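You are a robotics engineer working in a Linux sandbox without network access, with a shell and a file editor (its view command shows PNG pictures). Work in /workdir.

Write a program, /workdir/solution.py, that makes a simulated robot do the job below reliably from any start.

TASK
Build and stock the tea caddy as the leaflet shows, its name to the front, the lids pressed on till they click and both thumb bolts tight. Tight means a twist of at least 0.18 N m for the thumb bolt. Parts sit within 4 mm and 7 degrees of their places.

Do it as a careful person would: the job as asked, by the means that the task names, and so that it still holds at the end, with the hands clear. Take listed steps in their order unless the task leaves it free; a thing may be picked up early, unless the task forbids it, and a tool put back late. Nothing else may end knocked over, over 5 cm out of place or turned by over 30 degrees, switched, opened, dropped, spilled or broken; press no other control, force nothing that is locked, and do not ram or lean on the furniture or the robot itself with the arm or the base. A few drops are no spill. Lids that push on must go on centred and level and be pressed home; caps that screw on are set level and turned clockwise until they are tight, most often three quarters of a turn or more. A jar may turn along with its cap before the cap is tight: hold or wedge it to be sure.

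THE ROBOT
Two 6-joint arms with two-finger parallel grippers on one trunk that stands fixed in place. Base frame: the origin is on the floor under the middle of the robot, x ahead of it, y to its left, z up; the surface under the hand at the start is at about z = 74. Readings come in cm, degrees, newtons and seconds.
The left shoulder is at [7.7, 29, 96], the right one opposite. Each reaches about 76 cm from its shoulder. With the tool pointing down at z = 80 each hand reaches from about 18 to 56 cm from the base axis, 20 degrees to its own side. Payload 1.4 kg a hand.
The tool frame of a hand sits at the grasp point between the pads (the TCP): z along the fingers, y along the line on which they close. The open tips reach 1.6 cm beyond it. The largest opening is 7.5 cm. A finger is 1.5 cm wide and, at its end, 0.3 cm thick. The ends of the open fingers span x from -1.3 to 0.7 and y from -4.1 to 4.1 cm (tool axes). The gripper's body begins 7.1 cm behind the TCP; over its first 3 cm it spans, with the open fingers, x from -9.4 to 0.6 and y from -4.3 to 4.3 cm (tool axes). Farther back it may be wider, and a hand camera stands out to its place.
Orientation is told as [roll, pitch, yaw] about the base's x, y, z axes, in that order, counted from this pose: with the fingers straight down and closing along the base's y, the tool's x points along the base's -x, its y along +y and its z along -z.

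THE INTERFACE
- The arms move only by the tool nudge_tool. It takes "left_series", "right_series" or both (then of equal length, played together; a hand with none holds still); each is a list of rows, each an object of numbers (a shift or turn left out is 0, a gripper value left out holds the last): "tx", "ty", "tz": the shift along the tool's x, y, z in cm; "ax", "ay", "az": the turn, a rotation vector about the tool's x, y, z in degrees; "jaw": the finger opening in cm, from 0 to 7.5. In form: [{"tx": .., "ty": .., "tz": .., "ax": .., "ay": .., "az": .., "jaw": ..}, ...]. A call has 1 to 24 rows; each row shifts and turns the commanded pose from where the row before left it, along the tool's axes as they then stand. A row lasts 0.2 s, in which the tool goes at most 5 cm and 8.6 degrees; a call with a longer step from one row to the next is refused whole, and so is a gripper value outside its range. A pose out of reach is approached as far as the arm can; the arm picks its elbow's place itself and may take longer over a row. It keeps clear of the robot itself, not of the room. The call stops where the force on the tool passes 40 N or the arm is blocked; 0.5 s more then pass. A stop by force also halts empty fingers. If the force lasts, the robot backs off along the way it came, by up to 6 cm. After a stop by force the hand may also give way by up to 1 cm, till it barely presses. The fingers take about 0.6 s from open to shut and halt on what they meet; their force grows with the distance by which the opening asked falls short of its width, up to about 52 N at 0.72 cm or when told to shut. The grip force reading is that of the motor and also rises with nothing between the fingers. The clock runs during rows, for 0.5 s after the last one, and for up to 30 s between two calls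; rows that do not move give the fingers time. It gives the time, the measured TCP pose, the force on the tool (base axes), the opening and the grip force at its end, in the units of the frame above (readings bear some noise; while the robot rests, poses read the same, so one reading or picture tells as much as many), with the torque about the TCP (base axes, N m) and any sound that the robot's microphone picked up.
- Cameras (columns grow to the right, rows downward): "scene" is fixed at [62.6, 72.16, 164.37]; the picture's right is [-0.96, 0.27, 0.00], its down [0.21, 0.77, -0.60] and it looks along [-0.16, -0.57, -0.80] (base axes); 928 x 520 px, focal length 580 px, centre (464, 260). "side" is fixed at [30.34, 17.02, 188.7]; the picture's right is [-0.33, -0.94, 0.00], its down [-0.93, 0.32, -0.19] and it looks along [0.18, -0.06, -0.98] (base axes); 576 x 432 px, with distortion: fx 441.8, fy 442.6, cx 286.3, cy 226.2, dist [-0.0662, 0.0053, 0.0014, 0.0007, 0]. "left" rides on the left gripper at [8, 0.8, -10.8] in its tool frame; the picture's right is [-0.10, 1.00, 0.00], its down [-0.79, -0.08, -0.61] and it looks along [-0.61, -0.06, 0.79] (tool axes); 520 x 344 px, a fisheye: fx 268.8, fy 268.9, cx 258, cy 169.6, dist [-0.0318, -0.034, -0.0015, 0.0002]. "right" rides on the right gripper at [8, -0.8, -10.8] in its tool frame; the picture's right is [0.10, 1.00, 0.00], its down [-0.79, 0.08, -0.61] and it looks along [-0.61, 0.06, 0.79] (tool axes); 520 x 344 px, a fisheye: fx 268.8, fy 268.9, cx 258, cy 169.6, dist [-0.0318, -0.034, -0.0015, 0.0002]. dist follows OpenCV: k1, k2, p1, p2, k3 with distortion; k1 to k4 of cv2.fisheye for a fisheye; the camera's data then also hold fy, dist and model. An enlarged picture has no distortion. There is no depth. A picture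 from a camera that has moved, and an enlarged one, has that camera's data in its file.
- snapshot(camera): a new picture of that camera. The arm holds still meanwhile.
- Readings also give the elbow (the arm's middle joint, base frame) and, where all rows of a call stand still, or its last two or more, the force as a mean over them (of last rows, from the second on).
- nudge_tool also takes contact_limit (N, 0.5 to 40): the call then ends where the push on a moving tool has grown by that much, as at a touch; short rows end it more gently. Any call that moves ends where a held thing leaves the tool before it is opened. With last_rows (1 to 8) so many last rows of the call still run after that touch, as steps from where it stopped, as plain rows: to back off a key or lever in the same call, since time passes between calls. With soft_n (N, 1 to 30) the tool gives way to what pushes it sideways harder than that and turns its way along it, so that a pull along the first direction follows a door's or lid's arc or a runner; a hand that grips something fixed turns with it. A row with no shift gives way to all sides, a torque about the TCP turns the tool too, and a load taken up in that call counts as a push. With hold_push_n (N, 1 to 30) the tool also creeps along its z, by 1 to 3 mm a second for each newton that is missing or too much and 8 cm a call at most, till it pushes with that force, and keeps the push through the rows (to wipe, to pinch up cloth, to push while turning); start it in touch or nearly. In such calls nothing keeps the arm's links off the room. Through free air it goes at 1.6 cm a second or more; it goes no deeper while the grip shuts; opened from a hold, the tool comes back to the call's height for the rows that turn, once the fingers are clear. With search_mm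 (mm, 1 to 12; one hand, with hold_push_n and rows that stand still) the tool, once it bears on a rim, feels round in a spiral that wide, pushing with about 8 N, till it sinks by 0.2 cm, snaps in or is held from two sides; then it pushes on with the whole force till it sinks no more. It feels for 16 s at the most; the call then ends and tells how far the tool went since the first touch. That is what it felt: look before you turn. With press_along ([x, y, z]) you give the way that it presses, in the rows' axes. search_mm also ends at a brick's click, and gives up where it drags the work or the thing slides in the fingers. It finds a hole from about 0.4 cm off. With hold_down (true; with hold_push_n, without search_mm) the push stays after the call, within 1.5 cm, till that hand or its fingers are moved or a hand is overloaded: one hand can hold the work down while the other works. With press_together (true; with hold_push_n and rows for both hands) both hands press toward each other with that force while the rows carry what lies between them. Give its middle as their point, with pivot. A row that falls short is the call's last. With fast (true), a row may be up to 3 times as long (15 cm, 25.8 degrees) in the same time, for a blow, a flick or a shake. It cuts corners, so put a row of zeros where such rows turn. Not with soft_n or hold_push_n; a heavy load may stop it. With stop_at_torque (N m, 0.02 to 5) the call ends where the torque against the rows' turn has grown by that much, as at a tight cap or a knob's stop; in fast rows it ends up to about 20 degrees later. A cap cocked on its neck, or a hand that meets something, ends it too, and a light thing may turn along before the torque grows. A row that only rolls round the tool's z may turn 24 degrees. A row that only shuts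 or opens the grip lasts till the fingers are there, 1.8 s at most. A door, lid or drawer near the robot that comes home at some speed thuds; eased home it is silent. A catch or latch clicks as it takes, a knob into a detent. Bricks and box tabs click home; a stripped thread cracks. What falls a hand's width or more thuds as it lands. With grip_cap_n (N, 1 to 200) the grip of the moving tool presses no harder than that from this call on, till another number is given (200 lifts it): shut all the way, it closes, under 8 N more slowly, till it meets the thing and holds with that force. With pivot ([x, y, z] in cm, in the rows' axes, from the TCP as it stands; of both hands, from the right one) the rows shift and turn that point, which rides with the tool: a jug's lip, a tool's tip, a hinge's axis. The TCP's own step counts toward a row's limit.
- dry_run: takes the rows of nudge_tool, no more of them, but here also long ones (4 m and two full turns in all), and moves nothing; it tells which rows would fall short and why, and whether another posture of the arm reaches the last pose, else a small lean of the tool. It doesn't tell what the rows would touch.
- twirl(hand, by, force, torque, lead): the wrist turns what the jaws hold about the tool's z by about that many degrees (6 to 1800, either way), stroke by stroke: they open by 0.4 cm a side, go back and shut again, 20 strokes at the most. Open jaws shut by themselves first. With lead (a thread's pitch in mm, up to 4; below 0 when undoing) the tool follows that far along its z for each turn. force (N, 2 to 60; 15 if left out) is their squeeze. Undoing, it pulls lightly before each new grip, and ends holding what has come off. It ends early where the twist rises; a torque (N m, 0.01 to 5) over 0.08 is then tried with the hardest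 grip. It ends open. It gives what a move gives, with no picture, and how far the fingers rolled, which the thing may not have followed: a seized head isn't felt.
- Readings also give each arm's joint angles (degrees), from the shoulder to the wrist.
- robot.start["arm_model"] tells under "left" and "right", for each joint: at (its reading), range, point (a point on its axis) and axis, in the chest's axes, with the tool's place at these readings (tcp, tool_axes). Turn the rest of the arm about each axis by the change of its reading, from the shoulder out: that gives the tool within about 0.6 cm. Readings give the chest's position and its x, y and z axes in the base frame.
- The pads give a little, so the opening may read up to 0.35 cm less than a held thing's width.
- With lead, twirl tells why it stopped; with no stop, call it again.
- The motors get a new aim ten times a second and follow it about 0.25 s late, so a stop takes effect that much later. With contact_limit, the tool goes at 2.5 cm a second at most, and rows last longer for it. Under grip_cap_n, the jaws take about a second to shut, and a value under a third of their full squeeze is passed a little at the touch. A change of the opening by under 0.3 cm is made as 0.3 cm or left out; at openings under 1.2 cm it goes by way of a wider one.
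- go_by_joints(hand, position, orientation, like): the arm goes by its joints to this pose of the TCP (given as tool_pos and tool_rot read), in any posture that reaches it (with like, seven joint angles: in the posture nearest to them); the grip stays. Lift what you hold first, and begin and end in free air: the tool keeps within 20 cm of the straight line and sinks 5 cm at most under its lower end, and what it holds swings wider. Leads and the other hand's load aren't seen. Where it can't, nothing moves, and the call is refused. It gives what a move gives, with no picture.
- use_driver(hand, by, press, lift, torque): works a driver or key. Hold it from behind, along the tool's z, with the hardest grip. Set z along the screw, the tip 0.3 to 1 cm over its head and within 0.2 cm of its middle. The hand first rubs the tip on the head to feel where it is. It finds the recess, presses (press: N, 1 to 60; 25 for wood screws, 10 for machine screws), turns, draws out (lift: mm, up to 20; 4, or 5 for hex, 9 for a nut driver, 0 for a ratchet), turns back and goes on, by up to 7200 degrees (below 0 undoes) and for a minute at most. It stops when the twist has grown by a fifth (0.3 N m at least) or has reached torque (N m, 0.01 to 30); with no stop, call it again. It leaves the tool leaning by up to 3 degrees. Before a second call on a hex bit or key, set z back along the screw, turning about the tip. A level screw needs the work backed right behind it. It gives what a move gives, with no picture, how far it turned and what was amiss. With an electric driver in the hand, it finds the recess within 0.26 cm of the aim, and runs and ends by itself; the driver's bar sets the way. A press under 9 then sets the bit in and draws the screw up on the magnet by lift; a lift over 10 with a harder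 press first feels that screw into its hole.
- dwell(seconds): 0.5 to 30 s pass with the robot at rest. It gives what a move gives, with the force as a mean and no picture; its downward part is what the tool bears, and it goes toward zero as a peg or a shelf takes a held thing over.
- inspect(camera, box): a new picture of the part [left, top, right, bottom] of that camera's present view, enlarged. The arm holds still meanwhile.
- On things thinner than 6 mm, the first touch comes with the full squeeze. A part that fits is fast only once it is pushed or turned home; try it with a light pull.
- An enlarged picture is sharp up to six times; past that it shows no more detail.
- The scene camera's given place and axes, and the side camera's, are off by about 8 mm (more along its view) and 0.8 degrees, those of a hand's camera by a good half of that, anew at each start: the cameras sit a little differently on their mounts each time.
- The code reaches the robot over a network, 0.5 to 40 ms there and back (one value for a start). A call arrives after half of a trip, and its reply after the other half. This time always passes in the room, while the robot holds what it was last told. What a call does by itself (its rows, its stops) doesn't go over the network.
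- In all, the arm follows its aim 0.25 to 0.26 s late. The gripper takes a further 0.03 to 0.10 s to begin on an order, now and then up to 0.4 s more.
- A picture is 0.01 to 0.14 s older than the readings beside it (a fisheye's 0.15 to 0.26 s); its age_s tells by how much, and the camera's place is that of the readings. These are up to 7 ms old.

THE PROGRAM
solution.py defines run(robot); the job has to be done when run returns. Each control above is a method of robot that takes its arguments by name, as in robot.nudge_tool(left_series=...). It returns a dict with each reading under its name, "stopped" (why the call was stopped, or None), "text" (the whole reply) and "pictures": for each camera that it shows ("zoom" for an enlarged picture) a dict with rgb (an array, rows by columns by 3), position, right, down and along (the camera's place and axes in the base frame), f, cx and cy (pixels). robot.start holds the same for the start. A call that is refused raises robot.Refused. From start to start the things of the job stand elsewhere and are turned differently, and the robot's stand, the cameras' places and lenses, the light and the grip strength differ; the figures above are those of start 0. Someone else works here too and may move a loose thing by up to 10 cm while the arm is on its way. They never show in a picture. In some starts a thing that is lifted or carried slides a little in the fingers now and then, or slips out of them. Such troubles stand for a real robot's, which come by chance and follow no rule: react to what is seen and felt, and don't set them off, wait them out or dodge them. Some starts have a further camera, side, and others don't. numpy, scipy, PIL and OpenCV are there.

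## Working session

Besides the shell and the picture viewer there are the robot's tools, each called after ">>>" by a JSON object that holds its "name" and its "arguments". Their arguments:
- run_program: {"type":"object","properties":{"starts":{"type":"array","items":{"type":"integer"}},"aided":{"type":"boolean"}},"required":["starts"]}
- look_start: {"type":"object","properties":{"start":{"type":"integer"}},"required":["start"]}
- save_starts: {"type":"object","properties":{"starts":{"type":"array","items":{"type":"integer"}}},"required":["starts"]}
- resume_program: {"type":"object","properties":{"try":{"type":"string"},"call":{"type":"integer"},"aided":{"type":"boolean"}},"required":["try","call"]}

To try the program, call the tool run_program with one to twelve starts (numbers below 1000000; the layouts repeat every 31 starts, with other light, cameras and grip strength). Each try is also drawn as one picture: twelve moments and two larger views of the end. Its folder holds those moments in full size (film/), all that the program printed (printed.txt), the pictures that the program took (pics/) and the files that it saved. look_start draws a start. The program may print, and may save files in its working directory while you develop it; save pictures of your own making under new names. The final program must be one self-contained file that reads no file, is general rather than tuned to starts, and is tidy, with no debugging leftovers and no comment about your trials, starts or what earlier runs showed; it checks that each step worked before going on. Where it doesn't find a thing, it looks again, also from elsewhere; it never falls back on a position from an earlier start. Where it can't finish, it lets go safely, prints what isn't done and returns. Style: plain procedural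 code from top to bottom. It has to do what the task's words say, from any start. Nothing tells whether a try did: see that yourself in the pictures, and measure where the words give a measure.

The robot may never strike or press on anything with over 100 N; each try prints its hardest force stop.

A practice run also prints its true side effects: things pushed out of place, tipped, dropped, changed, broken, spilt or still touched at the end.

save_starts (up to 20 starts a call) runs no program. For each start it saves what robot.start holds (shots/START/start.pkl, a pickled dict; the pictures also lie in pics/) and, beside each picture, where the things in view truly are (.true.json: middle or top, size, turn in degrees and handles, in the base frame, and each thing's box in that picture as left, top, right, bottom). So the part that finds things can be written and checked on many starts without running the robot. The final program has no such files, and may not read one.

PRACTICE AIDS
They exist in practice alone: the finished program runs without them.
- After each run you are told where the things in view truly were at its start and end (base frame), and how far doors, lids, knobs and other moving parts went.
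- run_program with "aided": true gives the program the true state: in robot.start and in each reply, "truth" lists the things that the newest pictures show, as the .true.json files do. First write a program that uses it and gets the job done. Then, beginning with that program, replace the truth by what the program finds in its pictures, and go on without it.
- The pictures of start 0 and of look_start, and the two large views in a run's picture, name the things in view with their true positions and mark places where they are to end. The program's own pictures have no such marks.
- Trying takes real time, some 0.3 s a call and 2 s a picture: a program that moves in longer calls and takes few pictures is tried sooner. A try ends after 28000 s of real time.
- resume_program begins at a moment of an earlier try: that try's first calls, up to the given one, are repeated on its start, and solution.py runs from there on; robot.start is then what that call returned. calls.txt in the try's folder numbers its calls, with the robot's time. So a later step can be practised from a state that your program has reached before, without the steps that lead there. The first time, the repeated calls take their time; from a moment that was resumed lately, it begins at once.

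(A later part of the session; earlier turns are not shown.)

```bash
cd /workdir; cat src/e_motion.py src/f_find.py
```

```text
# ---------------------------------------------------------------- moving the arms

# How far each joint's command has to lead before friction lets the joint follow.
FRICTION = np.array([0.22, 0.85, 0.52, 0.35, 0.36, 0.3])


class Dropped(Exception):
    """The held thing has left the fingers."""


def grips(hand, thing):
    """Whether the fingers stand as far apart as the thing is wide."""
    width = GRIPS[thing["kind"]][0]
    return max(width - 0.5, 0.08) < hand["opening"] < width + 0.4


def nudge(hand, rows, **options):
    """Plays rows on one hand. False if the arm was stopped or fell short."""
    reply = call("nudge_tool", **{hand["side"] + "_series": rows}, **options)
    stopped = reply["stopped"] or "out of reach" in reply["text"]
    if stopped or "hold_push_n" in options:
        hand.update(aim=hand["on"]["read"], adrift=True)
    if hand["holds"] and not grips(hand, hand["holds"]):
        raise Dropped
    return not stopped


def rows_through(start, poses, pace):
    rows = []
    for pose in poses:
        step = between(start, pose)
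        count = int(max(1, np.ceil(norm(step[:3]) / 4.9), np.ceil(norm(step[3:]) / 8.4 / pace)))
        for i in range(count):
            shift = rot(step[3:] * i / count).T @ step[:3]
            rows.append(dict(zip(("tx", "ty", "tz", "ax", "ay", "az"), map(float, np.r_[shift, step[3:]] / count))))
        start = pose
    return rows


def send(hand, poses, jaw=None, **options):
    """Commands the poses, a row each. False if the arm was stopped or fell short."""
    rows = rows_through(hand["aim"], poses, 3 if options.get("fast") else 1)
    if jaw is not None:
        rows[0]["jaw"] = float(np.clip(jaw, 0, 7.5))
    hand["aim"] = poses[-1]
    return all(nudge(hand, rows[first:first + 24], **options) for first in range(0, len(rows), 24))


def drive(hand, path, touching=False, jaw=None, **options):
    """Takes the hand through these true poses, leading each joint by its friction.

    Unless it is touching something, where the joints come to rest also tells where the command really lies.
    """
    side, arm = hand["side"], hand["on"]
    q = start = arm["q"]
    way, poses = np.zeros(6), []
    for T in path:
        target = np.clip(joints_for(hand, T), LOWEST, HIGHEST)
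        moving = np.abs(target - q) > 0.08
        way, q = np.where(moving, np.sign(target - q), way), np.where(moving, target, q)
        poses.append(forward(np.clip(q + way * FRICTION, LOWEST - 0.9, HIGHEST + 0.9), side))
    if not send(hand, poses + poses[-1:], jaw, **options):
        return False
    if touching:
        return True
    if norm(hand["T"][:3, 3] - path[-1][:3, 3]) > 1.5 and not hand["adrift"]:
        return False
    trust = 0.9 if hand["adrift"] else 0.7 if norm(q - start) > 15 else 0.45
    hand.update(aim=forward(inverse(hand["aim"], side) + trust * (arm["q"] - q), side), adrift=False)
    return True


def line(A, B, step=1.0, turn=4.0):
    """Poses on the straight way from A to B."""
    motion = between(A, B)
    count = int(max(1, np.ceil(norm(motion[:3]) / step), np.ceil(norm(motion[3:]) / turn)))
    return [A @ screw(motion * (i + 1) / count) for i in range(count)]


def settle(hand, T, points=((0, 0, 0),), within=0.08, tries=4):
    """Corrects the hand till these points (in its frame) are where they would be with the hand at T."""
    for _ in range(tries):
        miss = carry(hand["T"], points) - carry(T, points)
        if norm(miss * [1, 1, 0.4]).max() < within:
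            return True
        drive(hand, line(hand["T"], T))
    return norm((carry(hand["T"], points) - carry(T, points)) * [1, 1, 0.4]).max() < within


def press(hand, force, rows=3, **options):
    """Pushes straight down with this force."""
    nudge(hand, [{"tz": 0.0}] * rows, hold_push_n=force, press_along=(-hand["T"][2, :3]).tolist(), **options)


def set_jaw(hand, opening, **options):
    send(hand, [hand["aim"]], opening, **options)


def swing(hand, A, B, step=3.5):
    """Poses from A to B on an arc round the arm's foot, easing in and out."""
    foot, ends = FOOT * [1, SIDE[hand["side"]], 0], []
    for T in (A, B):
        out, (yaw, tilt, roll) = T[:3, 3] - foot, tool_angles(T)
        ends.append(np.array([norm(out[:2]), heading(out), out[2], wrap(yaw - heading(out)), tilt, roll]))
    change = ends[1] - ends[0]
    length = norm([change[0], np.radians(change[1]) * max(ends[0][0], ends[1][0]), change[2]])
    count = int(max(length / step, norm([change[1] + change[3], change[4], change[5]]) / 6.5)) + 3
    speed = np.minimum(np.minimum(np.arange(count), np.arange(count)[::-1]) + 0.6, 2)
    poses = []
    for part in np.cumsum(speed) / speed.sum():
        radius, turn, z, yaw, tilt, roll = ends[0] + part * change
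        poses.append(tool(foot + rot([0, 0, turn]) @ [radius, 0, z], turn + yaw, tilt, roll))
    return poses


# ---------------------------------------------------------------- finding things

GRID_STEP = 0.8
GRID = np.stack(np.meshgrid(np.arange(12, 92, GRID_STEP), np.arange(-72, 76, GRID_STEP), [TABLE], indexing="ij"),
                -1)[:, :, 0]


def likeness(a, b):
    """How alike two colours are (0 to 1), going more by hue than by brightness."""
    d = np.log(np.asarray(a) + 0.06) - np.log(np.asarray(b) + 0.06)
    return np.exp(-0.5 * (((d[..., 0] - d[..., 1]) / 0.17) ** 2 + ((d[..., 2] - d[..., 1]) / 0.27) ** 2
                          + (d.mean(-1) / 0.45) ** 2))


def with_riders(thing):
    return [thing] + [rider for other in STATE["things"] if other["on"] is thing for rider in with_riders(other)]


def base_of(thing):
    """The thing that this one stands in, or itself."""
    return base_of(thing["on"]) if thing["on"] and thing["on"]["kind"] != "hand" else thing


def corners_of(thing, grow=0.0):
    model = thing["shape"]
    return carry(thing["T"], list(itertools.product(*zip(model["low"] - grow, model["high"] + grow))))


def colour_fit(view, group, scene):
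    """How well the picture has the things' colours, how well the table's round them, and how much of them shows."""
    eye = view["camera"]["T"][:3, 3]
    corners = np.vstack([corners_of(thing, 1.2) for thing in group])
    low, high = corners.min(0), corners.max(0)
    P = low + (high - low) * np.random.default_rng(0).random((900, 3))
    uv, rays = project(view, P), unit(P - eye)
    _, paint, owner = cast(group + scene, eye, rays)
    like = likeness(sample(view["image"], uv[None])[0], paint)
    usable = in_picture(view, uv) & np.isfinite(like)
    on_it, round_it = usable & (owner >= 0) & (owner < len(group)), usable & (owner < 0)
    whole = np.isfinite(cast(group, eye, rays)[1][:, 0]) & (cast(group, eye, rays)[2] >= 0)
    return (like[on_it].sum() / max(on_it.sum(), 1), like[round_it].sum() / max(round_it.sum(), 1),
            on_it.sum() / max(whole.sum(), 1))


def mark_of(thing):
    """The point of a thing round which a picture shows most of its colour."""
    height = thing["shape"]["high"][2]
    return np.array({"stand": (0, 5.5, 0.75 * height), "sugar": (0, 0, height)}.get(thing["kind"], (0, 0, 0.4 * height)))


def patches(view, thing, scene, near):
    """Places on the table where the picture has a patch of the thing's colour and size, with the patch's heading."""
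    model, eye = thing["shape"], view["camera"]["T"][:3, 3]
    size = model["high"] - model["low"]
    white = thing["kind"] == "sugar"
    P = GRID + UP * mark_of(thing)[2]
    uv = project(view, P)
    image = sample(view["image"], uv)
    free = in_picture(view, uv) & (norm(GRID - near[0]) < near[1] + size[0] if near else True)
    free[free] = cast(scene, eye, unit(P[free] - eye))[2] < 0
    like = (free * likeness(image, 0.85 * np.array(COLOUR[model["solids"][0]["colour"]]))).astype(np.float32)
    if white:
        # On the white table this carton stands out only by its bright top.
        level = cv2.morphologyEx(image.mean(-1), cv2.MORPH_CLOSE, np.ones((3, 3)))
        ring = cv2.dilate(level, cv2.circle(np.zeros((15, 15), np.uint8), (7, 7), 7, 1))
        like *= np.clip((level - cv2.blur(ring, (3, 3))) / 0.15 + 0.2, 0, 1)
    half = int((size[:2].max() / 2 + 4.5) / GRID_STEP)
    offsets = GRID_STEP * np.stack(np.meshgrid(*[np.arange(-half, half + 1)] * 2, [0], indexing="ij"), -1)[:, :, 0]
    yaws = np.arange(0, 180, 10) if size[0] > 1.5 * size[1] else [0]
    scores = []
    for yaw in yaws:
        beyond = (np.abs(offsets @ rot([0, 0, yaw])) - size / 2).max(-1)
        core, rim = beyond < 0.3, (beyond > 2.5) & (beyond < 4.2)
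        scores.append(cv2.filter2D(like, -1, (core / core.sum() - rim / rim.sum()).astype(np.float32)))
    best, spots = np.max(scores, axis=0), []
    while len(spots) < (8 if white else 5) and best.max() > 0.07:
        at = np.unravel_index(best.argmax(), best.shape)
        spots.append((GRID[at], yaws[np.argmax([score[at] for score in scores])] if len(yaws) > 1 else None))
        best[norm(GRID - GRID[at]) < max(4, 0.4 * size[0])] = 0
    return spots


def guesses(view, thing, scene, near):
    """Poses at which the thing's edges roughly show in the view, with a score for each."""
    found_poses, symmetry = [], thing["shape"]["symmetry"]
    members = [(inv(thing["T"]) @ rider["T"], rider["shape"]) for rider in with_riders(thing)]
    shifts = np.array([(x, y, 0) for x in np.arange(-3.6, 3.7, 0.6) for y in np.arange(-3.6, 3.7, 0.6)])
    for spot, yaw in patches(view, thing, scene, near):
        blur = int(np.clip(round(0.3 * view["focal"][0] / norm(spot - view["camera"]["T"][:3, 3])), 1, 5))
        tried = []
        for turn in np.arange(0, max(symmetry, 1), 15) if yaw is None else yaw + np.array([-5, 0, 5]):
            T = spin(turn, spot) @ frame(mark_of(thing) * [-1, -1, 0])
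            group = [dict(T=T @ local, shape=model) for local, model in members]
            found = edges(view, group, group + scene)
            amount = found["weight"].sum()
            if amount > 2:
                found = thinned(found, 70)
                score = agreement(view, found, edge_points(group, found) + shifts[:, None], blur)
                tried.append((score.max(), amount, frame(shifts[score.argmax()]) @ T))
        tried.sort(key=lambda guess: -guess[0] * guess[1] ** 0.5)
        found_poses += [(score, T) for score, _, T in tried[:2 if symmetry == 360 else 1]]
    return found_poses


def try_pose(thing, T, view, scene):
    """Fits the thing to the view from about T. Gives how much the picture then looks like it (0 to 1)."""
    group = with_riders(thing)
    put(thing, T, None, sliding(1.0, 6 if thing["shape"]["symmetry"] else 0))
    seek([view], group, group + scene)
    tally = fit([view], group, group + scene, (4, 3))
    colour, table, shown = colour_fit(view, group, scene)
    return support(tally) * min(colour / 0.45, 1) * min(table / 0.55, 1) * min(shown / 0.7, 1)


def find(thing, views):
    """Looks for a thing: where it was, then round there, or anywhere if it is new. True if it is found."""
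    group = with_riders(thing)
    scene, before = whole_scene(group), remember()
    best, after, near = 0.72, None, (thing["T"][:3, 3], 13) if thing["known"] else None
    if near and views:
        view = max(views, key=lambda view: edges(view, group, group + scene)["weight"].sum())
        if try_pose(thing, thing["T"], view, scene) > 0.62:
            after = remember()
        recall(before)
    ranked = [] if after else [(*guess, view) for view in views for guess in guesses(view, thing, scene, near)]
    for _, T, view in sorted(ranked, key=lambda guess: -guess[0])[:4]:
        score = try_pose(thing, T, view, scene)
        if score > best:
            best, after = score, remember()
        recall(before)
        if best > 0.85:
            break
    if after:
        recall(after)
        for member in group:
            member.update(known=True, lost=False)
    return bool(after)


def backdrop(but=()):
    """The things that stand where they were last seen."""
    return [thing for thing in known(but) if not base_of(thing)["lost"] and base_of(thing)["on"] is None]


def register(view, but=()):
    """Fits the standing things to a new view, and marks those that are gone. False if the view would not fit."""
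    things, scene, before = backdrop(but), whole_scene(), remember()
    if not things:
        return False
    seek([view], things, scene)
    tally = fit([view], things, scene)
    if tally[1, ..., 0].sum() < 10 or support(tally) < 0.5:
        recall(before)
        return False
    view["camera"]["placed"] = True
    for thing, borne, due in zip(things, *tally[:, 0, :, 0]):
        if thing["on"] is None and due > 10 and borne < 0.25 * due:
            thing["lost"] = True
    return True


def calibrate_camera(hand, views):
    """Finds where a hand's camera sits from the outline of the open fingers in its pictures."""
    fingers = [new_body("fingers", np.eye(4), hand, shape=finger_shape(hand["opening"]))]
    before, tries = remember(), []
    for view in views:
        seek([view], fingers, fingers)
        tries.append((support(fit(views, fingers, fingers, (4, 3, 3))), remember()))
        recall(before)
    score, after = max(tries, key=lambda attempt: attempt[0])
    recall(after)
    return score
```

```bash
cd /workdir; cat src/g_plan.py src/h_look.py
```

```text
# ---------------------------------------------------------------- planning grips and routes

# For each part: its width between the fingers, how low on it the fingertips go, and the places along it to hold.
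GRIPS = {"long divider": (0.5, 1.1, (0, -3, 3, -6, 6, -9, 9)), "short divider": (0.5, 1.1, (-2.6, 2.6, -3.4, 3.4)),
         "lid": (1.8, 1.3, (0,)), "post": (2.2, 7.2, (0,)), "bar": (3.4, 0.45, (0, -3, 3, -6, 6)),
         "bolt": (2.6, BOLT_LENGTH + 0.2, (0,)), **{kind: (5.1, 3.1, (0, -1.2)) for kind in CARTONS},
         **{kind: (5.1, 5.4, (0,)) for kind in TINS + ("beaker",)}}
# Where a square grip has no room: how far aside, aslant and askew the hand may come, for the fingers to right the part.
ODD_GRIPS = {"bar": [(0.7 * i, -slant * i, 0) for slant in (0, 6, 11) for i in (-1, 1)],
             **{kind: [(0, 0, skew) for skew in (-10, 10, -18, 18)] for kind in CARTONS}}
PAD = np.array([-0.2, 0, 0.8])
HOVER = 0.7
SIGHT_LINE = np.c_[np.linspace((8, 0, -10.8), (1.5, 0, 1.5), 12), np.full(12, 0.5)]


def grip_pose(tilt, along, tips):
    """The hand's pose in a part's frame."""
    G = tool((along, 0, 0), 0, tilt) @ frame(-PAD)
    return raised(G, tips - carry(G, [p for s in FINGER[:4] for p in finger_section(s, 0, 1)])[:, 2].min())


def wide_opening(thing):
    return min(GRIPS[thing["kind"]][0] + 2.4, 7.5)


def loose_opening(thing):
    return max(GRIPS[thing["kind"]][0] + 0.6, 1.6)


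@functools.lru_cache(64)
def gripper_points(opening):
    """Points on the gripper, each with the room that it needs round it."""
    points = []
    for z in np.r_[1.65:-3.2:-0.45, -3.2:-6.4:-1.0]:
        back, front, thick = [np.interp(-z, [-s[0] for s in FINGER], [s[i] for s in FINGER]) for i in (1, 2, 3)]
        room = 0.08 + 0.06 * (1.65 - z)
        for part in np.linspace(0, 1, int((front - back) / (0.4 + room)) + 2):
            points += [(back + part * (front - back), sign * (opening / 2 + y), z, room)
                       for sign in (-1, 1) for y in (0, 0.3 + part * (thick - 0.3))]
    points += [(x, y, z, 1.0) for x in np.linspace(-9.4, 0.6, 7) for y in np.linspace(-4.3, 4.3, 6) for z in (-7.1, -9)]
    points += [(x, y, z, 2.4) for x, z in ((8, -10.8), (8, -12.5), (4, -12.5)) for y in (-0.8, 0.8)]
    return np.array(points + [(-4.4, 0, -14, 4.8), (-4.4, 0, -18, 5.5)])


def clearance(poses, points, scene):
    """The least room, up to 2.5 cm, between the points (carried through the poses) and the table or the things."""
    P, room = np.vstack([carry(T, points[:, :3]) for T in poses]), np.tile(points[:, 3], len(poses))
    least = min(2.5, (P[:, 2] - TABLE - room).min())
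    for thing in scene:
        Q, model = carry(inv(thing["T"]), P), thing["shape"]
        near = np.maximum(model["low"] - Q, Q - model["high"]).max(1) - room < least
        for solid in model["solids"] if near.any() else ():
            gap = (Q[near] @ solid["normals"].T - solid["limits"]).max(1)
            if solid["radius"]:
                gap = np.maximum(gap, norm(Q[near, :2] - solid["centre"]) - solid["radius"])
            least = min(least, (gap - room[near]).min())
    return least


def strain(hand, T):
    """How awkward a pose is for the arm; infinite if it is out of reach or nearly so."""
    q = joints_for(hand, T)
    room = np.minimum(q - LOWEST, HIGHEST - q) * [1, 1, 0.45, 1, 1, 1]
    return (4 / room ** 1.5).sum() * 3 + abs(q[5]) / 300 if room.min() > 3 else np.inf


def stance(hand, poses, rise, opening, scene):
    """The best of these hand poses to come down on from rise above, with its cost."""
    options = [(strain(hand, T), T) for T in poses]
    options = [(max(cost, strain(hand, raised(T, rise))), T) for cost, T in options if cost < np.inf]
    points, best = gripper_points(opening), (np.inf, None)
    for cost, T in sorted(options, key=lambda option: option[0]):
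        if cost >= best[0]:
            break
        # The arm shuns the plate by its readings, which differ from where it really is.
        shunned = dict(PLATE, T=T @ inv(forward(joints_for(hand, T), hand["side"])))
        if (clearance([raised(T, 2)], SIGHT_LINE, [PLATE]) > 0
                and clearance([raised(T, height) for height in (0, 1, 2.5, rise)], points, scene + [shunned]) > 0):
            cost += 0.6 * max(0, 1 - clearance([raised(T, 2)], points, scene))
            cost += max(0, 0.7 - clearance([T], points[points[:, 2] < -3], [PLATE, shunned]))
            best = min(best, (cost, T), key=lambda option: option[0])
    return best


def alike(thing, T):
    """The poses that come to the same for this thing."""
    return [T @ spin(turn) for turn in range(0, 360, thing["shape"]["symmetry"] or 15)]


def nearby(T, but):
    return [thing for thing in known(but) if np.min(norm(corners_of(thing) - T[:3, 3])) < 34]


def pick_stance(hand, thing, T, sunk, G):
    rise = max(sunk + 1.5, thing["shape"]["high"][2] - GRIPS[thing["kind"]][1] + 1.5)
    return stance(hand, [pose @ G for pose in alike(thing, T)], rise, wide_opening(thing),
                  nearby(T, [thing]) + [dict(T=T, shape=thing["shape"])])


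def place_stance(hand, thing, T, sunk, G):
    """Like stance, but it may let go of a part a little early where the fingers have no room; gives that too."""
    for early in (0, 0.6, 1.2, 1.7) if sunk > 2 and thing["kind"] in CARTONS + TINS + ("beaker",) else (0,):
        cost, H = stance(hand, [raised(pose, early) @ G for pose in alike(thing, T)], sunk + HOVER + 1 - early,
                         loose_opening(thing), nearby(T, [thing]))
        if H is not None:
            return cost + 0.5 * early, H, early
    return np.inf, None, 0


def plan_move(thing, start, end, failed=()):
    """The cheapest way to take a thing in one go from start to end, each a (pose, depth).

    Gives its cost, and the hand and its pose for the grip. Grips like the failed ones cost more.
    """
    width, tips, places = GRIPS[thing["kind"]]
    best = dict(cost=np.inf)
    grips = sorted((abs(tilt - 10) / 35 + abs(along) / (2 if width > 5 else 9), tilt, along)
                   for tilt in range(-30, 70, 5) for along in places)
    for (cost, tilt, along), hand in itertools.product(grips, STATE["hands"].values()):
        foot = FOOT * [1, SIDE[hand["side"]], 1]
        if cost >= best["cost"] or max(norm((T[:3, 3] - foot)[:2]) for T, _ in (start, end)) > 74 + abs(along):
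            continue
        G, placing = grip_pose(tilt, along, tips), None
        for aside, slant, skew in [(0, 0, 0)] + ODD_GRIPS.get(thing["kind"], []):
            odd = frame((0, aside, tips + 0.045 * abs(slant)), rot([slant, 0, skew])) @ frame(-tips * UP)
            total = cost + abs(aside) / 4 + abs(slant) / 20 + abs(skew) / 15
            taking, H = pick_stance(hand, thing, *start, odd @ G) if total < best["cost"] else (np.inf, None)
            if total + taking < best["cost"]:
                placing = placing or place_stance(hand, thing, *end, G)
                total += taking + placing[0] + sum(
                    np.exp(-norm(between(H, move["H"]) / np.repeat([3, 15], 3))) for move in failed)
                if total < best["cost"]:
                    best = dict(cost=total, hand=hand, H=H, thing=thing)
    return best


def free_spots(thing):
    """Free places on the table to put a thing down for the other hand, the handiest first."""
    others = known([thing])
    spots = np.array([(x, y, TABLE) for x in np.arange(STATE["front"] + 3.5, things_of("tray")[0]["T"][0, 3] + 6, 2)
                      for y in np.arange(-36, 37, 2)])
    room = np.full(len(spots), 9.0)
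    for other in others:
        Q, model = carry(inv(other["T"]), spots), other["shape"]
        room = np.minimum(room, norm((Q - np.clip(Q, model["low"], model["high"]))[:, :2]))
    far = np.maximum(*[norm((spots - FOOT * [1, sign, 1])[:, :2]) for sign in (-1, 1)])
    merit = room - 0.8 * np.maximum(far - 46, 0) - np.maximum(28 - spots[:, 0], 0)
    merit[room < thing["shape"]["high"][0] + 2.2] = -np.inf
    chosen = []
    while len(chosen) < 6 and merit.max() > -np.inf:
        chosen.append(spots[merit.argmax()])
        merit[norm(spots - chosen[-1]) < 5] = -np.inf
    return chosen


def within_reach(hand, T, most_x=np.inf):
    """The pose drawn in toward the arm's foot as far as it has to be."""
    inward = unit((FOOT * [1, SIDE[hand["side"]], 1] - T[:3, 3]) * [1, 1, 0])
    for pull in range(30):
        drawn = frame(pull * inward) @ T
        if drawn[0, 3] < most_x and joint_room(joints_for(hand, drawn)) > 2:
            return drawn
    return T


def route(hand, goal):
    """The lowest way to the goal that is clear: up, round in front of the leaflet, and down."""
    held, start = hand["holds"], hand["T"]
    points = gripper_points(hand["opening"])
    if held:
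        surface = carry(held["local"], outline(held["shape"], np.array([50.0, 0, 0]), 0.8)[0])
        points = np.r_[points, np.c_[surface, np.full(len(surface), 0.3)]]
    scene = known(with_riders(held) if held else ()) + [STATE["hands"][OTHER[hand["side"]]], PLATE]
    tray = things_of("tray")[0]
    most_x = tray["T"][0, 3] + 9 if tray["known"] else np.inf
    best = (-np.inf, None)
    for height in np.arange(min(start[2, 3], goal[2, 3]), 114, 2):
        above = [raised(T, max(0, height - T[2, 3])) for T in (start, goal)]
        ends = [within_reach(hand, T) for T in above]
        inner = [within_reach(hand, T, most_x) for T in ends]
        across = (line(ends[0], inner[0], 3) + [within_reach(hand, T, most_x) for T in swing(hand, *inner)]
                  + line(inner[1], ends[1], 3))
        up, down = line(start, ends[0], 2) + ends[:1], ends[1:] + line(ends[1], goal, 2)
        if min(joint_room(joints_for(hand, T)) for T in across) > 0:
            room = min(clearance(ends[:1] + across, points, scene), clearance(up + down, points, scene) + 1.6)
            best = max(best, (room, up + across + down), key=lambda option: option[0])
            if room > 1.3:
                break
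    return best[1]


# ---------------------------------------------------------------- looking round

# Poses of the left hand (mirrored for the right) from which its camera overlooks the table: place, yaw, tilt.
LOOKOUTS = (((22, 44, 104), 15, 15), ((30, 36, 102), -50, 33), ((33, 17, 98), -15, 5), ((38, 38, 96), 20, 15))
SEARCH_ORDER = ("tray", "bar", "long rack", "short rack", "stand", "creamer", "cocoa", "beaker", "black tea",
                "green tea", "camomile", "coffee", "sugar", "lid", "post")


def lookout(hand, number):
    (x, y, z), yaw, tilt = LOOKOUTS[number]
    return tool((x, y * SIDE[hand["side"]], z), yaw * SIDE[hand["side"]], tilt)


def travel(hand, goal, jaw=None):
    hand["parked"] = False
    path = route(hand, goal)
    return path is not None and drive(hand, path, jaw=jaw)


def missing(kinds=SEARCH_ORDER):
    return [thing for kind in kinds for thing in things_of(kind)
            if thing["on"] is None and (thing["lost"] or not thing["known"])]


def search(views):
    """Fits the known things to new views, and looks in them for the things that are missing."""
    tray = things_of("tray")[0]
    if not tray["known"] and not find(tray, views):
        return
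    views = [view for view in views if register(view)]
    for thing in missing():
        find(thing, views)


def fixed_views():
    return [take_view(name) for name in STATE["cameras"] if name not in SIDE]


def survey(kinds=SEARCH_ORDER, least=1):
    """Looks over the table from the lookouts (at least so many) till no thing of these kinds is missing."""
    hands = [hand for hand in STATE["hands"].values() if not hand["holds"]]
    for count in range(2 * len(LOOKOUTS)):
        views = []
        for hand in hands:
            travel(hand, frame((0, 0, -3 * (count // len(LOOKOUTS)))) @ lookout(hand, count % len(LOOKOUTS)), 7.5)
        for hand in hands:
            camera = STATE["cameras"][hand["side"]]
            earlier = camera["whole"]
            views.append(take_view(hand["side"]))
            if not camera.get("calibrated"):
                camera["calibrated"] = calibrate_camera(hand, [earlier, views[-1]]) > 0.65
        search(views + (fixed_views() if count < 2 else []))
        if count + 1 >= least and not missing(kinds):
            return True
    return False


def relocate(kinds):
    """Looks for lost things of these kinds, first with the cameras where they are. True if none is left missing."""
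    if missing(kinds):
        search([take_view(name) for name in STATE["cameras"]])
    return not missing(kinds) or survey(kinds)


def park(hand):
    """Takes a hand out of the way, to where its camera watches the tray."""
    if not hand["parked"]:
        hand["parked"] = travel(hand, lookout(hand, 1), 7.5)
        search([take_view(hand["side"])])


def side_views(hand, focus):
    """Enlarged pictures of these points from the two other cameras that see most of them."""
    scene, ranked = whole_scene(), []
    for name, camera in STATE["cameras"].items():
        eye = camera["T"][:3, 3]
        if name != hand["side"] and camera["placed"] and (name not in SIDE or STATE["hands"][name]["parked"]):
            depth, _, owner = cast(scene, eye, unit(focus - eye))
            open_view = (depth > norm(focus - eye) - 4) & in_picture(camera["whole"], project(camera["whole"], focus))
            open_view &= np.array(["rows" in scene[k] and scene[k]["kind"] != "hand" or k < 0 for k in owner])
            if open_view.mean() > 0.3:
                ranked.append((open_view.mean() + 0.1 * (name in SIDE), name, focus[open_view]))
    views = [take_view(name, shown) for _, name, shown in sorted(ranked, key=lambda option: -option[0])[:2]]
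    return [view for view in views if view]


def focus_on(thing):
    """Points that fill the room round what shows of a thing; of a held one, round its lower part."""
    corners = corners_of(thing, 1.0)
    focus = corners[0] + np.random.default_rng(0).random((80, 3)) @ (corners[[4, 2, 1]] - corners[0])
    if thing["on"] and thing["on"]["kind"] == "hand":
        focus[:, 2] = np.minimum(focus[:, 2], thing["T"][2, 3] + 5) - 1
    else:
        focus[:, 2] = np.maximum(focus[:, 2], thing["T"][2, 3] + thing["sunk"])
    return focus


def look(hand, thing, doubts, about=None, from_side=False, base=None):
    """Measures a thing (with its base, if given) in new pictures, and gives how well it is borne out.

    The doubts about its pose are tried in turn; side views that agree with none of them are left out.
    """
    views, group = [take_view(hand["side"])], [member for member in with_riders(base or thing) if member["known"]]
    if from_side or edges(views[0], group, whole_scene())["weight"].sum() < 20:
        views += side_views(hand, focus_on(thing))
    views = [view for view in views if register(view, group) or view is views[0]]
    own = [member is thing for member in group].index(True)
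    scene, before, best = whole_scene(), remember(), (-np.inf, None)
    while views:
        for number, doubt in enumerate(doubts):
            loosen(group[0], doubt, about)
            seek(views, group, scene)
            tally = fit(views, group, scene)
            borne = min(support(tally), support(tally[:, :, own]) + 0.1 if tally[1, :, own, 0].sum() > 8 else 1)
            sides = [support(tally[:, k]) if tally[1, k, :, 0].sum() > 3 else 1 for k in range(1, len(views))]
            if min([borne - 0.1 * number] + [side + 0.17 for side in sides]) > 0.55:
                return borne
            best = max(best, (borne - 0.15 * number, remember()), key=lambda attempt: attempt[0])
            recall(before)
        views.pop(1 + int(np.argmin(sides)) if sides else 0)
    recall(best[1])
    return best[0]
```

```bash
cd /workdir; cat src/i_handle.py src/j_bolts.py src/w_run.py src/x_dev.py e2.py
```

```text
# ---------------------------------------------------------------- picking up and putting down

def foot_points(thing):
    """The corners of a thing's underside, in its own frame."""
    low, high = thing["shape"]["low"], thing["shape"]["high"]
    if not thing["shape"]["symmetry"]:
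        return np.zeros((1, 3))
    return np.array([(x, y, 0) for x in (low[0], high[0]) for y in (low[1], high[1])])


def is_long(thing):
    """Whether a thing's ends may lie outside the close view of a hand's camera."""
    return thing["kind"] in ("bar", "long divider")


def play(thing, shift, turn, tip=0.0):
    """The doubt about a thing that may have shifted and turned a little."""
    return np.array([shift, shift, shift if tip else 0, tip, tip, turn if thing["shape"]["symmetry"] else 0])


def sight(hand, thing):
    """Measures a thing that the hand has come to. False if it isn't where it was."""
    base, before, T = base_of(thing), remember(), thing["T"]
    if base is not thing:
        loosen(thing, play(thing, 0.05, 0.3, 0.5))
    if look(hand, thing, [play(base, 0.2, 1), play(base, 2, 10)], None, is_long(thing), base) > 0.48:
        return norm(between(T, thing["T"]) / np.repeat([1.5, 10], 3)) < 1
    recall(before)
    base["lost"] = True
    return False


def take_hold(hand, thing):
    """Shuts the fingers on a thing, which then rides with the hand. False if they don't close on it."""
    set_jaw(hand, 0, grip_cap_n=30 if GRIPS[thing["kind"]][0] > 5 else 200)
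    if not grips(hand, thing):
        return False
    # The fingers square the thing up and centre it between them.
    local = inv(hand["T"]) @ thing["T"]
    if thing["shape"]["symmetry"]:
        across = local[:3, np.abs(local[1, :2]).argmax()]
        turn = np.cross(across * np.sign(across[1]), [0, 1, 0])
    else:
        turn = np.cross(local[:3, 2], unit(local[:3, 2] * [1, 0, 1]))
    local = frame(PAD, rot(np.degrees(turn))) @ frame(-PAD) @ local
    local[1, 3] = 0
    put(thing, hand["T"] @ local, hand, np.array([0.15, 0.1, 0.15, 0.7, 1.2, 0.7]), hand["T"] @ frame(PAD))
    hand["holds"] = thing
    return True


def let_go(hand, on, T, doubt):
    """Opens the fingers a little; the thing is then taken to be at T."""
    thing, hand["holds"] = hand["holds"], None
    set_jaw(hand, loose_opening(thing))
    put(thing, T, on, doubt)


def measure_held(hand, slip, from_side):
    """Measures how the held thing sits in the fingers, and where the things round it are."""
    thing = hand["holds"]
    wide = np.array([0.8, 0.1, 0.8, 1, 8, 1])
    doubts = [slip * np.array([0.2, 0.04, 0.2, 0.4, 2.5, 0.4]), wide] + [wide * [5, 1, 1, 1, 0.3, 1]] * is_long(thing)
    about = frame(carry(hand["T"], PAD), hand["T"][:3, :3] @ rot([0, -held_tilt(hand), 0]))
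    return look(hand, thing, doubts, about, from_side or is_long(thing))


def held_tilt(hand):
    """By how much the fingers are tilted against the held thing's upright."""
    up = hand["holds"]["local"][:3, 2]
    return np.degrees(np.arctan2(up[0], -up[2]))


def pick(move):
    """Picks a thing up as planned, and lifts it clear."""
    hand, thing, H = move["hand"], move["thing"], move["H"]
    G, clear = inv(thing["T"]) @ H, thing["shape"]["high"][2] - GRIPS[thing["kind"]][1]
    park(STATE["hands"][OTHER[hand["side"]]])
    if base_of(thing)["lost"] or norm(between(thing["T"] @ G, H)[:3]) > 2:
        return False
    for height in (clear + 6, clear + 1):
        above = within_reach(hand, raised(thing["T"] @ G, height))
        moved = travel(hand, above, wide_opening(thing)) if height > clear + 1 else drive(hand, line(hand["T"], above))
        if not (moved and sight(hand, thing)):
            return False
    H = thing["T"] @ G
    settle(hand, raised(H, clear + 0.6), within=0.15, tries=2)
    drive(hand, line(raised(H, clear + 0.6), H, 0.7))
    settle(hand, H, within=0.15, tries=3)
    if norm(between(H, hand["T"])[:3]) > 0.45 or not take_hold(hand, thing):
        set_jaw(hand, wide_opening(thing))
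        drive(hand, line(hand["T"], raised(H, clear + 1)))
        return False
    drive(hand, line(hand["T"], raised(hand["T"], thing["sunk"] + 1.5), 0.7))
    measure_held(hand, 1, False)
    return True


def seat_pose(seat):
    return seat["on"]["T"] @ seat["local"] if seat["on"] else seat["local"]


def held_at(hand, seat, height):
    """The hand's pose that has the held thing so high over its seat."""
    return raised(seat_pose(seat), height) @ inv(hand["holds"]["local"])


def off_seat(thing, seat):
    """How far a thing's underside is off its seat: sideways, and up."""
    feet = foot_points(thing)
    off = carry(thing["T"], feet) - carry(seat_pose(seat), feet)
    return norm(off[:, :2]).max(), off[:, 2].mean()


def click_home(hand):
    """Presses a lid till it is heard to snap in."""
    for force in (10, 18, 28):
        if "snap" not in STATE["heard"] and "click" not in STATE["heard"]:
            press(hand, force, 6)
    return "snap" in STATE["heard"] or "click" in STATE["heard"]


def insert(hand, seat, early):
    """Lines the held thing up over its seat and lets it down till it is early cm short of home."""
    thing, sunk = hand["holds"], seat["sunk"]
    feet, entered = foot_points(thing), max(sunk - 0.9, early)
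    for _ in range(4):
        for _ in range(3):
            settle(hand, held_at(hand, seat, sunk + 0.4), carry(thing["local"], feet), 0.07, 6)
            measure_held(hand, 0.3, sunk > 0)
            if off_seat(thing, seat)[0] < (0.12 if sunk else 0.4):
                break
        STATE["heard"] = ""
        drive(hand, line(held_at(hand, seat, sunk + 0.4), held_at(hand, seat, entered), 0.35), True)
        if off_seat(thing, seat)[1] > max(sunk - 0.45, entered + 0.35):
            press(hand, 8, search_mm=4)
            measure_held(hand, 1, True)
        if off_seat(thing, seat)[1] < max(sunk - 0.45, entered + 0.35):
            drive(hand, line(held_at(hand, seat, max(off_seat(thing, seat)[1], early)),
                             held_at(hand, seat, early or -0.4), 0.5), True)
            if click_home(hand) if thing["kind"] == "lid" and sunk else off_seat(thing, seat)[1] < early + 0.35:
                return True
        drive(hand, line(hand["T"], held_at(hand, seat, sunk + 0.8)))
        measure_held(hand, 1, True)
    return False


def carry_to(hand, seat):
    """Brings the held thing over a seat. Gives the seat turned as the thing will sit, and how early to let go."""
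    thing = hand["holds"]
    for _ in range(3):
        _, H, early = place_stance(hand, thing, seat_pose(seat), seat["sunk"], inv(thing["local"]))
        if H is None:
            break
        seat = dict(seat, local=seat["local"] @ inv(seat_pose(seat)) @ raised(H, -early) @ thing["local"])
        arrived = travel(hand, within_reach(hand, held_at(hand, seat, seat["sunk"] + 2.2)))
        measure_held(hand, 1, seat["sunk"] > 0)
        if arrived and (seat["on"] is None or sight(hand, seat["on"])):
            return seat, early
        if seat["on"] and not relocate([base_of(seat["on"])["kind"]]):
            break
    return None, 0


def place(hand, seat):
    """Puts the held thing into a seat and looks whether it is in. If it won't go in, it stays in the hand."""
    thing = hand["holds"]
    seat, early = carry_to(hand, seat)
    if seat is None or not insert(hand, seat, early):
        return False
    let_go(hand, seat["on"], seat_pose(seat), play(thing, 0.02, 0.2))
    thing["sunk"] = seat["sunk"]
    if seat["on"]:
        loosen(base_of(thing), sliding(0.1, 0.3))
    drive(hand, line(hand["T"], raised(hand["T"], thing["shape"]["high"][2] - GRIPS[thing["kind"]][1] + 2)))
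    doubt = play(thing, 0.2, 2, 2.0 if seat["sunk"] else 0)
    borne = look(hand, thing, [doubt, 3 * doubt], None, is_long(thing))
    return borne > 0.5 and max(off_seat(thing, seat)) < 0.35


def way_stations(thing, seats):
    """Seats where a thing can be left for a new grip."""
    kind = thing["kind"]
    if kind in ("long divider", "short divider", "bolt"):
        holder, places, sunk = HOLDERS[kind]
        spots = [seat for seat in seats if seat["kind"] == kind]
        spots += [dict(on=things_of(holder)[0], local=local, sunk=sunk) for local in places if kind != "bolt"]
        return [spot for spot in spots
                if all(norm((other["T"] - seat_pose(spot))[:2, 3]) > 1.5 for other in things_of(kind))]
    turn = heading(things_of("tray")[0]["T"][:, 0])
    return [dict(on=None, local=spin(turn, spot), sunk=0) for spot in free_spots(thing)]


def choose_move(seat, seats, failed):
    """The next move toward filling a seat, straight there or to a way station."""
    end = (seat_pose(seat), seat["sunk"])
    things = [thing for thing in known() if thing["kind"] == seat["kind"] and not thing["done"] and not thing["lost"]]
    moves = [dict(plan_move(thing, (thing["T"], thing["sunk"]), end, failed), seat=seat) for thing in things]
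    for thing in things:
        for spot in way_stations(thing, seats):
            stop, extra = (seat_pose(spot), spot["sunk"]), 1.2 if spot["sunk"] else 0.6
            if spot is not seat and min(move["cost"] for move in moves) > 2.4:
                move = plan_move(thing, (thing["T"], thing["sunk"]), stop, failed)
                if move["cost"] < np.inf:
                    moves.append(dict(move, cost=move["cost"] + extra + plan_move(thing, stop, end)["cost"], seat=spot))
    return min(moves, key=lambda move: move["cost"], default=dict(cost=np.inf))


def set_down(hand, origin):
    """Gets rid of a thing that would not go into its seat: back where it came from, or else onto the table."""
    thing = hand["holds"]
    for seat in [origin] + [dict(on=None, local=frame(spot), sunk=0) for spot in free_spots(thing)]:
        if hand["holds"]:
            place(hand, seat)


def find_dropped(hand, seats):
    """Looks where a thing has got to that slipped out: into one of these seats, or onto the table."""
    thing, hand["holds"] = hand["holds"], None
    T = thing["T"]
    set_jaw(hand, 7.5)
    drive(hand, line(hand["T"], within_reach(hand, raised(hand["T"], 4))))
    for seat in seats:
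        if norm((seat_pose(seat) - T)[:2, 3]) < 3:
            pose = min(alike(thing, seat_pose(seat)), key=lambda pose: norm(between(pose, T)[3:]))
            put(thing, pose, seat["on"], play(thing, 0.1, 1))
            thing["sunk"] = seat["sunk"]
            if look(hand, thing, [play(thing, 0.2, 2, 1.0)], None, True) > 0.5:
                return
    put(thing, spin(heading(T[:, 0]), (*T[:2, 3], TABLE)), None, sliding(3, 20))
    thing.update(sunk=0, lost=True)


def sits_in(thing, seat):
    """Whether a thing that has been put down is where the seat wants it."""
    return not thing["lost"] and thing["on"] is seat["on"] and any(
        max(off_seat(thing, dict(seat, local=local))) < 0.35 for local in alike(thing, seat["local"]))


def fill(seat, seats):
    """Brings a part of the right kind into the seat. False if that can't be done."""
    failed, kind = [], seat["kind"]
    for _ in range(8):
        relocate([kind, "tray"] + [HOLDERS[kind][0]] if kind in HOLDERS else [kind, "tray"])
        move = choose_move(seat, seats, failed)
        if move["cost"] == np.inf:
            return False
        hand, thing = move["hand"], move["thing"]
        origin = dict(on=thing["on"], local=thing["local"], sunk=thing["sunk"])
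        try:
            placed = pick(move) and place(hand, move["seat"])
            if hand["holds"]:
                set_down(hand, origin)
        except Dropped:
            find_dropped(hand, [origin, move["seat"]])
            placed = kind != "lid" and sits_in(thing, move["seat"])
        if placed and move["seat"] is seat:
            thing["done"] = True
            return True
        if hand["holds"]:
            return False
        failed += [] if placed else [move]
    return False


def all_seats():
    """Where the parts go, in the leaflet's order: on what, in which pose there, and how deep that sits."""
    tray = things_of("tray")[0]
    rows = [("long divider", tray, frame((0, 0, FLOOR)), RIM - FLOOR)]
    rows += [("short divider", tray, spin(90, (x, 0, FLOOR)), RIM - FLOOR) for x in (-PITCH, 0, PITCH)]
    for y, kinds in ((-PITCH / 2, CARTONS), (PITCH / 2, TINS + ("beaker",))):
        rows += [(kind, tray, frame(((i - 1.5) * PITCH, y, FLOOR)), RIM - FLOOR) for i, kind in enumerate(kinds)]
    rows += [("lid", things_of(kind)[0], frame((0, 0, TIN_HEIGHT - 0.65)), 0.65) for kind in TINS]
    rows += [("post", tray, frame((x, 0, SOCKET_FLOOR)), RIM - SOCKET_FLOOR) for x in (-SOCKET, SOCKET)]
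    rows += [("bar", tray, frame((0, 0, BAR_LEVEL)), BAR_RECESS)]
    rows += [("bolt", tray, frame((x, 0, THREAD_LEVEL)), BAR_LEVEL + BAR_HEIGHT - THREAD_LEVEL)
             for x in (-SOCKET, SOCKET)]
    return [dict(kind=kind, on=on, local=local, sunk=sunk) for kind, on, local, sunk in rows]


# ---------------------------------------------------------------- tightening the bolts

BOLT_HOME = BAR_LEVEL + BAR_HEIGHT - BOLT_LENGTH
STROKE_OPENING = 4.6
TIGHT = 0.18


def on_bolt(seat, yaw, tilt):
    """The hand's pose for a grip on the head of the bolt in this seat; the pads cover all of its travel."""
    return spin(yaw, seat_pose(seat)[:3, 3]) @ grip_pose(tilt, 0, BOLT_HOME - THREAD_LEVEL + BOLT_LENGTH + 0.5)


def plan_strokes(seat, bolt):
    """The hand, its tilt and the headings from and to which it can best turn a bolt; None if neither reaches."""
    best, points, scene = (np.inf, None), gripper_points(STROKE_OPENING), nearby(bolt["T"], [bolt])
    yaws = np.arange(120, -121, -10)
    for hand, tilt in itertools.product(STATE["hands"].values(), (20, 30, 40, 50)):
        poses = [on_bolt(seat, yaw, tilt) for yaw in yaws]
        costs = np.array([max(strain(hand, raised(T, rise)) for rise in (0, 3)) for T in poses])
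        for k in np.flatnonzero(costs < np.inf):
            if clearance(poses[k:k + 1], points, scene) < 0:
                costs[k] = np.inf
        for first, count in itertools.product(range(len(yaws)), range(4, 19, 2)):
            if first + count < len(yaws):
                cost = costs[first:first + count + 1].max() + 25 / count + tilt / 60
                best = min(best, (cost, (hand, tilt, yaws[first], yaws[first + count])), key=lambda option: option[0])
    return best[1]


def arc(seat, tilt, start, end, step, drop=0.0):
    """Poses round a bolt's head from one heading to another, sinking by drop on the way."""
    parts = np.linspace(0, 1, int(abs(end - start) / step) + 2)[1:]
    return [raised(on_bolt(seat, start + part * (end - start), tilt), -part * drop) for part in parts]


def turn_back(hand, seat, tilt, start):
    """Opens the fingers and goes back round the bolt's head to where the strokes start."""
    set_jaw(hand, STROKE_OPENING)
    drive(hand, arc(seat, tilt, tool_angles(hand["T"])[0], start, 16), fast=True)


def twists(hand, seat, tilt, start):
    """Turns the hand clockwise in short steps, and reads the twist against it after each."""
    readings = []
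    for yaw in start - 8 * np.arange(5):
        drive(hand, arc(seat, tilt, yaw, yaw - 8, 9) * 2, True)
        readings.append(STATE["reply"][hand["side"] + "_ft_torque"][2])
    return np.array(readings)


def bolt_gap(hand, seat, bolt):
    """How far a bolt's collar stands above the bar."""
    tray = seat["on"]
    put(bolt, tray["T"] @ frame((seat["local"][0, 3], 0, BOLT_HOME + 0.25)), tray, np.array([0.03, 0.03, 0.3, 0, 0, 0]))
    look(hand, bolt, [play(tray, 0.2, 1), play(tray, 1, 5)], None, True, tray)
    return bolt["local"][2, 3] - BOLT_HOME


def run_down(seat, bolt, hand, tilt, start, end):
    """Turns a bolt stroke by stroke till it is down and holds the twist. Gives the twist (N m), or 0."""
    for stroke in range(int(3600 / (start - end))):
        if stroke % 3 == 0 and not sight(hand, seat["on"]):
            break
        settle(hand, on_bolt(seat, start, tilt), within=0.15, tries=2 if stroke else 4)
        set_jaw(hand, 0, grip_cap_n=200)
        gripped = grips(hand, bolt)
        stopped = gripped and not drive(hand, arc(seat, tilt, start, end, 8, 0.15), True, stop_at_torque=0.2)
        turn_back(hand, seat, tilt, start)
        if not gripped:
            break
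        if stopped and sight(hand, seat["on"]):
            # The joints' friction shows in the readings, so the same steps are first made with open fingers.
            idle = twists(hand, seat, tilt, start)
            turn_back(hand, seat, tilt, start)
            settle(hand, on_bolt(seat, start, tilt), within=0.15, tries=2)
            set_jaw(hand, 0)
            twist = np.sort(twists(hand, seat, tilt, start) - np.median(idle))[-2:].mean()
            turn_back(hand, seat, tilt, start)
            if twist > TIGHT:
                return twist
    return 0


def tighten(seat):
    """Screws the bolt in this seat tight. False if it isn't seen to be down and felt to be tight."""
    bolt = min(things_of("bolt"), key=lambda bolt: norm((bolt["T"] - seat_pose(seat))[:3, 3]))
    for _ in range(3):
        plan = relocate(["tray"]) and plan_strokes(seat, bolt)
        if not plan:
            return False
        hand, tilt, start, _ = plan
        park(STATE["hands"][OTHER[hand["side"]]])
        if travel(hand, raised(on_bolt(seat, start, tilt), 3), STROKE_OPENING) and sight(hand, seat["on"]):
            twist = run_down(seat, bolt, *plan)
            gap = bolt_gap(hand, seat, bolt)
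            drive(hand, line(hand["T"], raised(hand["T"], 3)))
            if twist > TIGHT and gap < 0.3:
                print(f"Bolt tight: {twist:.2f} N m.")
                return True
    return False


# ---------------------------------------------------------------- the job

def name_strength(tray):
    """How much gold lettering the hands' cameras see on the tray's front face, and how much of that face they see."""
    x, z = np.meshgrid(np.arange(-11, 11, 0.08), np.arange(0.5, 3.5, 0.08))
    face = carry(tray["T"], np.stack([x, 0 * x - 6.65, z], -1))
    for side in SIDE:
        view = take_view(side, face[::6, ::20].reshape(-1, 3))
        if view and register(view):
            face = carry(tray["T"], np.stack([x, 0 * x - 6.65, z], -1))
            cv2.imwrite("face_%s.png" % side, np.clip(sample(view["image"], project(view, face)) * 200, 0, 255)[::-1, :, ::-1])




import pickle, time, os, sys
cv2.setNumThreads(1)
np.set_printoptions(precision=2, suppress=True, linewidth=190)
DEV = dict(calls=0, log=None, n=0, t0=time.time(), truth={})
def drawing(view, things, scene, scale=2, box=None, span=3):
    im=cv2.resize((255*np.clip(view['image'][...,::-1]/1.3,0,1)**.75).astype(np.uint8),None,fx=scale,fy=scale,interpolation=cv2.INTER_CUBIC)
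    e=edges(view,things,scene) if things else dict(uv=[])
    if len(e['uv']):
        off,sure=match(view,e,span)
        for u,n,o,s,w in zip(e['uv'],e['normal'],off,sure,e['weight']):
            t=n[::-1]*(1,-1); col=(0,255,0) if s>.3 and abs(o)<1.1 else (0,0,255)
            a,b=[tuple((((u+k*t*(.5+w)+.5)*scale-.5)*16).astype(int)) for k in (-1,1)]
            cv2.line(im,a,b,col,1,cv2.LINE_AA,4)
    if box is not None:
        u=project(view,box[0]); im=cv2.getRectSubPix(im,(box[1],box[1]),tuple(float(x) for x in (u+.5)*scale))
    return im
def log(*a):
    if DEV['log']: print('%d/%.0f'%(DEV['calls'],STATE['reply']['time']),*a,file=DEV['log'],flush=True)
class Counted:
    def __init__(s,r): s.r=r; s.start=r.start; s.Refused=r.Refused
    def __getattr__(s,n):
        def f(**k):
            DEV['calls']+=1; r=getattr(s.r,n)(**k)
            if r.get('truth'): DEV['truth']=r['truth']
            odd=[l for l in r['text'].split('\n') if l and "joints allow" not in l and not l.startswith(('time','left_','right_','chest'))]
            if odd and (n not in('snapshot','inspect') or 'heard' in r['text']): log('  TEXT',n,' | '.join(odd)[:400])
            return r
        return f
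def mark(name):
    S={k:v for k,v in STATE.items() if k!='robot'}
    keep={n:c['whole'] for n,c in S['cameras'].items()}
    for c in S['cameras'].values():
        w=c['whole']; c['whole']=dict(w,slopes={},light=None,image=np.zeros(w['image'].shape,np.uint8))
    S['reply']={k:v for k,v in S['reply'].items() if k!='pictures'}
    import gzip; pickle.dump((DEV['calls'],S),gzip.open(f'state_{name}.pkl','wb',1))
    for n,c in S['cameras'].items(): c['whole']=keep[n]
    log('MARK',name,'real %.0f'%(time.time()-DEV['t0']))
def load(path):
    import gzip; DEV['calls'],S=pickle.load(gzip.open(path,'rb')); STATE.clear(); STATE.update(S)
    for t in STATE['things']: t['shape']=SHAPES[t['kind']]
def begin(robot,path=None):
    DEV['log']=open('log.txt','w'); os.makedirs('ov',exist_ok=True); r=Counted(robot)
    if path: load(path); STATE['robot']=r; take_readings(robot.start)
    else: set_up(r)
    return r
def in_tray(T):
    D=inv(things_of('tray')[0]['T'])@T; return np.r_[D[:3,3],rvec(rot([0,0,-heading(D[:,0])])@D[:3,:3])[:2],heading(D[:,0])]
def true_in_tray(thing):
    L=DEV['truth']; L=L.get('things',L) if isinstance(L,dict) else L
    tr=[t for t in L if t['name']=='tea caddy']; me=[t for t in L if thing['kind'].split()[0] in t['name']]
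    if not tr or not me: return ''
    t=min(me,key=lambda t:norm(np.array(t['centre'])-thing['T'][:3,3])); tr=tr[0]; yaw=wrap(tr['yaw']+90,180)-90
    return 'true %s yaw %.0f tilt %s'%(rot([0,0,-yaw])@(np.array(t['centre'])-tr['centre'])+[0,0,2-t['size'][2]/2],wrap(t['yaw']-yaw),t['tilt'])
_press=press
def press(hand,force,*a,**o):
    T=hand['T']; _press(hand,force,*a,**o); log('  press',force,o,(hand['T']-T)[:3,3],STATE['reply'][hand['side']+'_ft_force'])
_cm=choose_move
def choose_move(seat,seats,failed):
    t=time.time(); m=_cm(seat,seats,failed); log('PLAN',seat['kind'],'%.1f'%m['cost'],*([m['hand']['side'],np.array(tool_angles(m['H'])).round(),(inv(m['thing']['T'])@m['H']@frame(PAD))[:3,3],'direct' if m['seat'] is seat else seat_pose(m['seat'])[:3,3]] if m['cost']<99 else []),'%.0fs'%(time.time()-t)); return m
_fit,_look,_drive,_register,_find=fit,look,drive,register,find
def fit(views,things,scene,*a):
    DEV['last']=(list(views),_fit(views,things,scene,*a)); DEV['fits']=DEV.get('fits',0)+1; return DEV['last'][1]
def register(view,but=()):
    n=DEV.get('fits',0); ok=_register(view,but); DEV['fits']=n
    if 'last' in DEV and (not ok or support(DEV['last'][1])<.62): log('  register',[n for n,c in STATE['cameras'].items() if c is view['camera']],ok,'%.2f of %.0f'%(support(DEV['last'][1]),DEV['last'][1][1,...,0].sum()))
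    return ok
def find(thing,views):
    T=thing['T']; near=thing['known']; ok=_find(thing,views)
    if near or not ok: log('  find',thing['kind'],ok,T[:2,3] if near else '',thing['T'][:2,3] if ok else '')
    return ok
def look(hand,thing,*a,**k):
    L=thing['local']; DEV['fits']=0; s=_look(hand,thing,*a,**k); views,t=DEV['last']; DEV['n']+=1; sc=whole_scene(); names=[]
    for k,v in enumerate(views):
        nm=[n for n,c in STATE['cameras'].items() if c is v['camera']][0]; names.append('%s%.2f/%.0f'%(nm[:2],support(t[:,k]),t[1,k,:,0].sum()))
        cv2.imwrite('ov/%03d_%d.jpg'%(DEV['n'],k),drawing(v,known(),sc,2 if k==0 else 1))
    log('look#%d'%DEV['n'],thing['kind'],'%.2f'%s,'x%d'%DEV['fits'] if DEV['fits']>1 else '',' '.join(names),'d',between(L,thing['local']),'at',in_tray(thing['T']),true_in_tray(thing) if hand['holds'] or thing['on'] else '')
    return s
def drive(hand,path,touching=False,jaw=None,**o):
    q0=hand['on']['q'].copy(); want=joints_for(hand,path[-1]); ok=_drive(hand,path,touching,jaw,**o)
    log('  drive',hand['side'][0],len(path),'T' if touching else '',ok,'dq',want-q0,'eq',hand['on']['q']-want,'e',(hand['T']-path[-1])[:3,3],'F',np.array(STATE['reply'][hand['side']+'_ft_force']).round(),'o',hand['opening'])
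    return ok
_fd=find_dropped
def find_dropped(hand,seats):
    t=hand['holds']; print('DROP',t['kind'],DEV['calls'],t['T'][:3,3],end='; '); log('DROP',t['kind'],t['T'][:3,3]); mark('drop%d'%DEV['calls']); _fd(hand,seats); log('after drop',t['lost'],t['T'][:3,3])
def run(robot):
    begin(robot); print('survey',survey(least=3),end='; '); tray=things_of('tray')[0]
    if tray['T'][1,0]>0: put(tray,tray['T']@spin(180),None,sliding(.3,.5))
    STATE['front']=min(corners_of(t)[:,0].min() for t in known())
    name_strength(tray)
    mark('survey'); seats=all_seats()
    for n in range(20):
        ok=fill(seats[n],seats); mark(n)
        if not ok: print('FAILED',n,seats[n]['kind'],end='; ')
        if any(h['holds'] for h in STATE['hands'].values()) or not ok and n in (0,15,16,17,18,19): return
    for n in (18,19): print(tighten(seats[n]),end='; '); mark(n+2)
    for h in STATE['hands'].values(): park(h)
```

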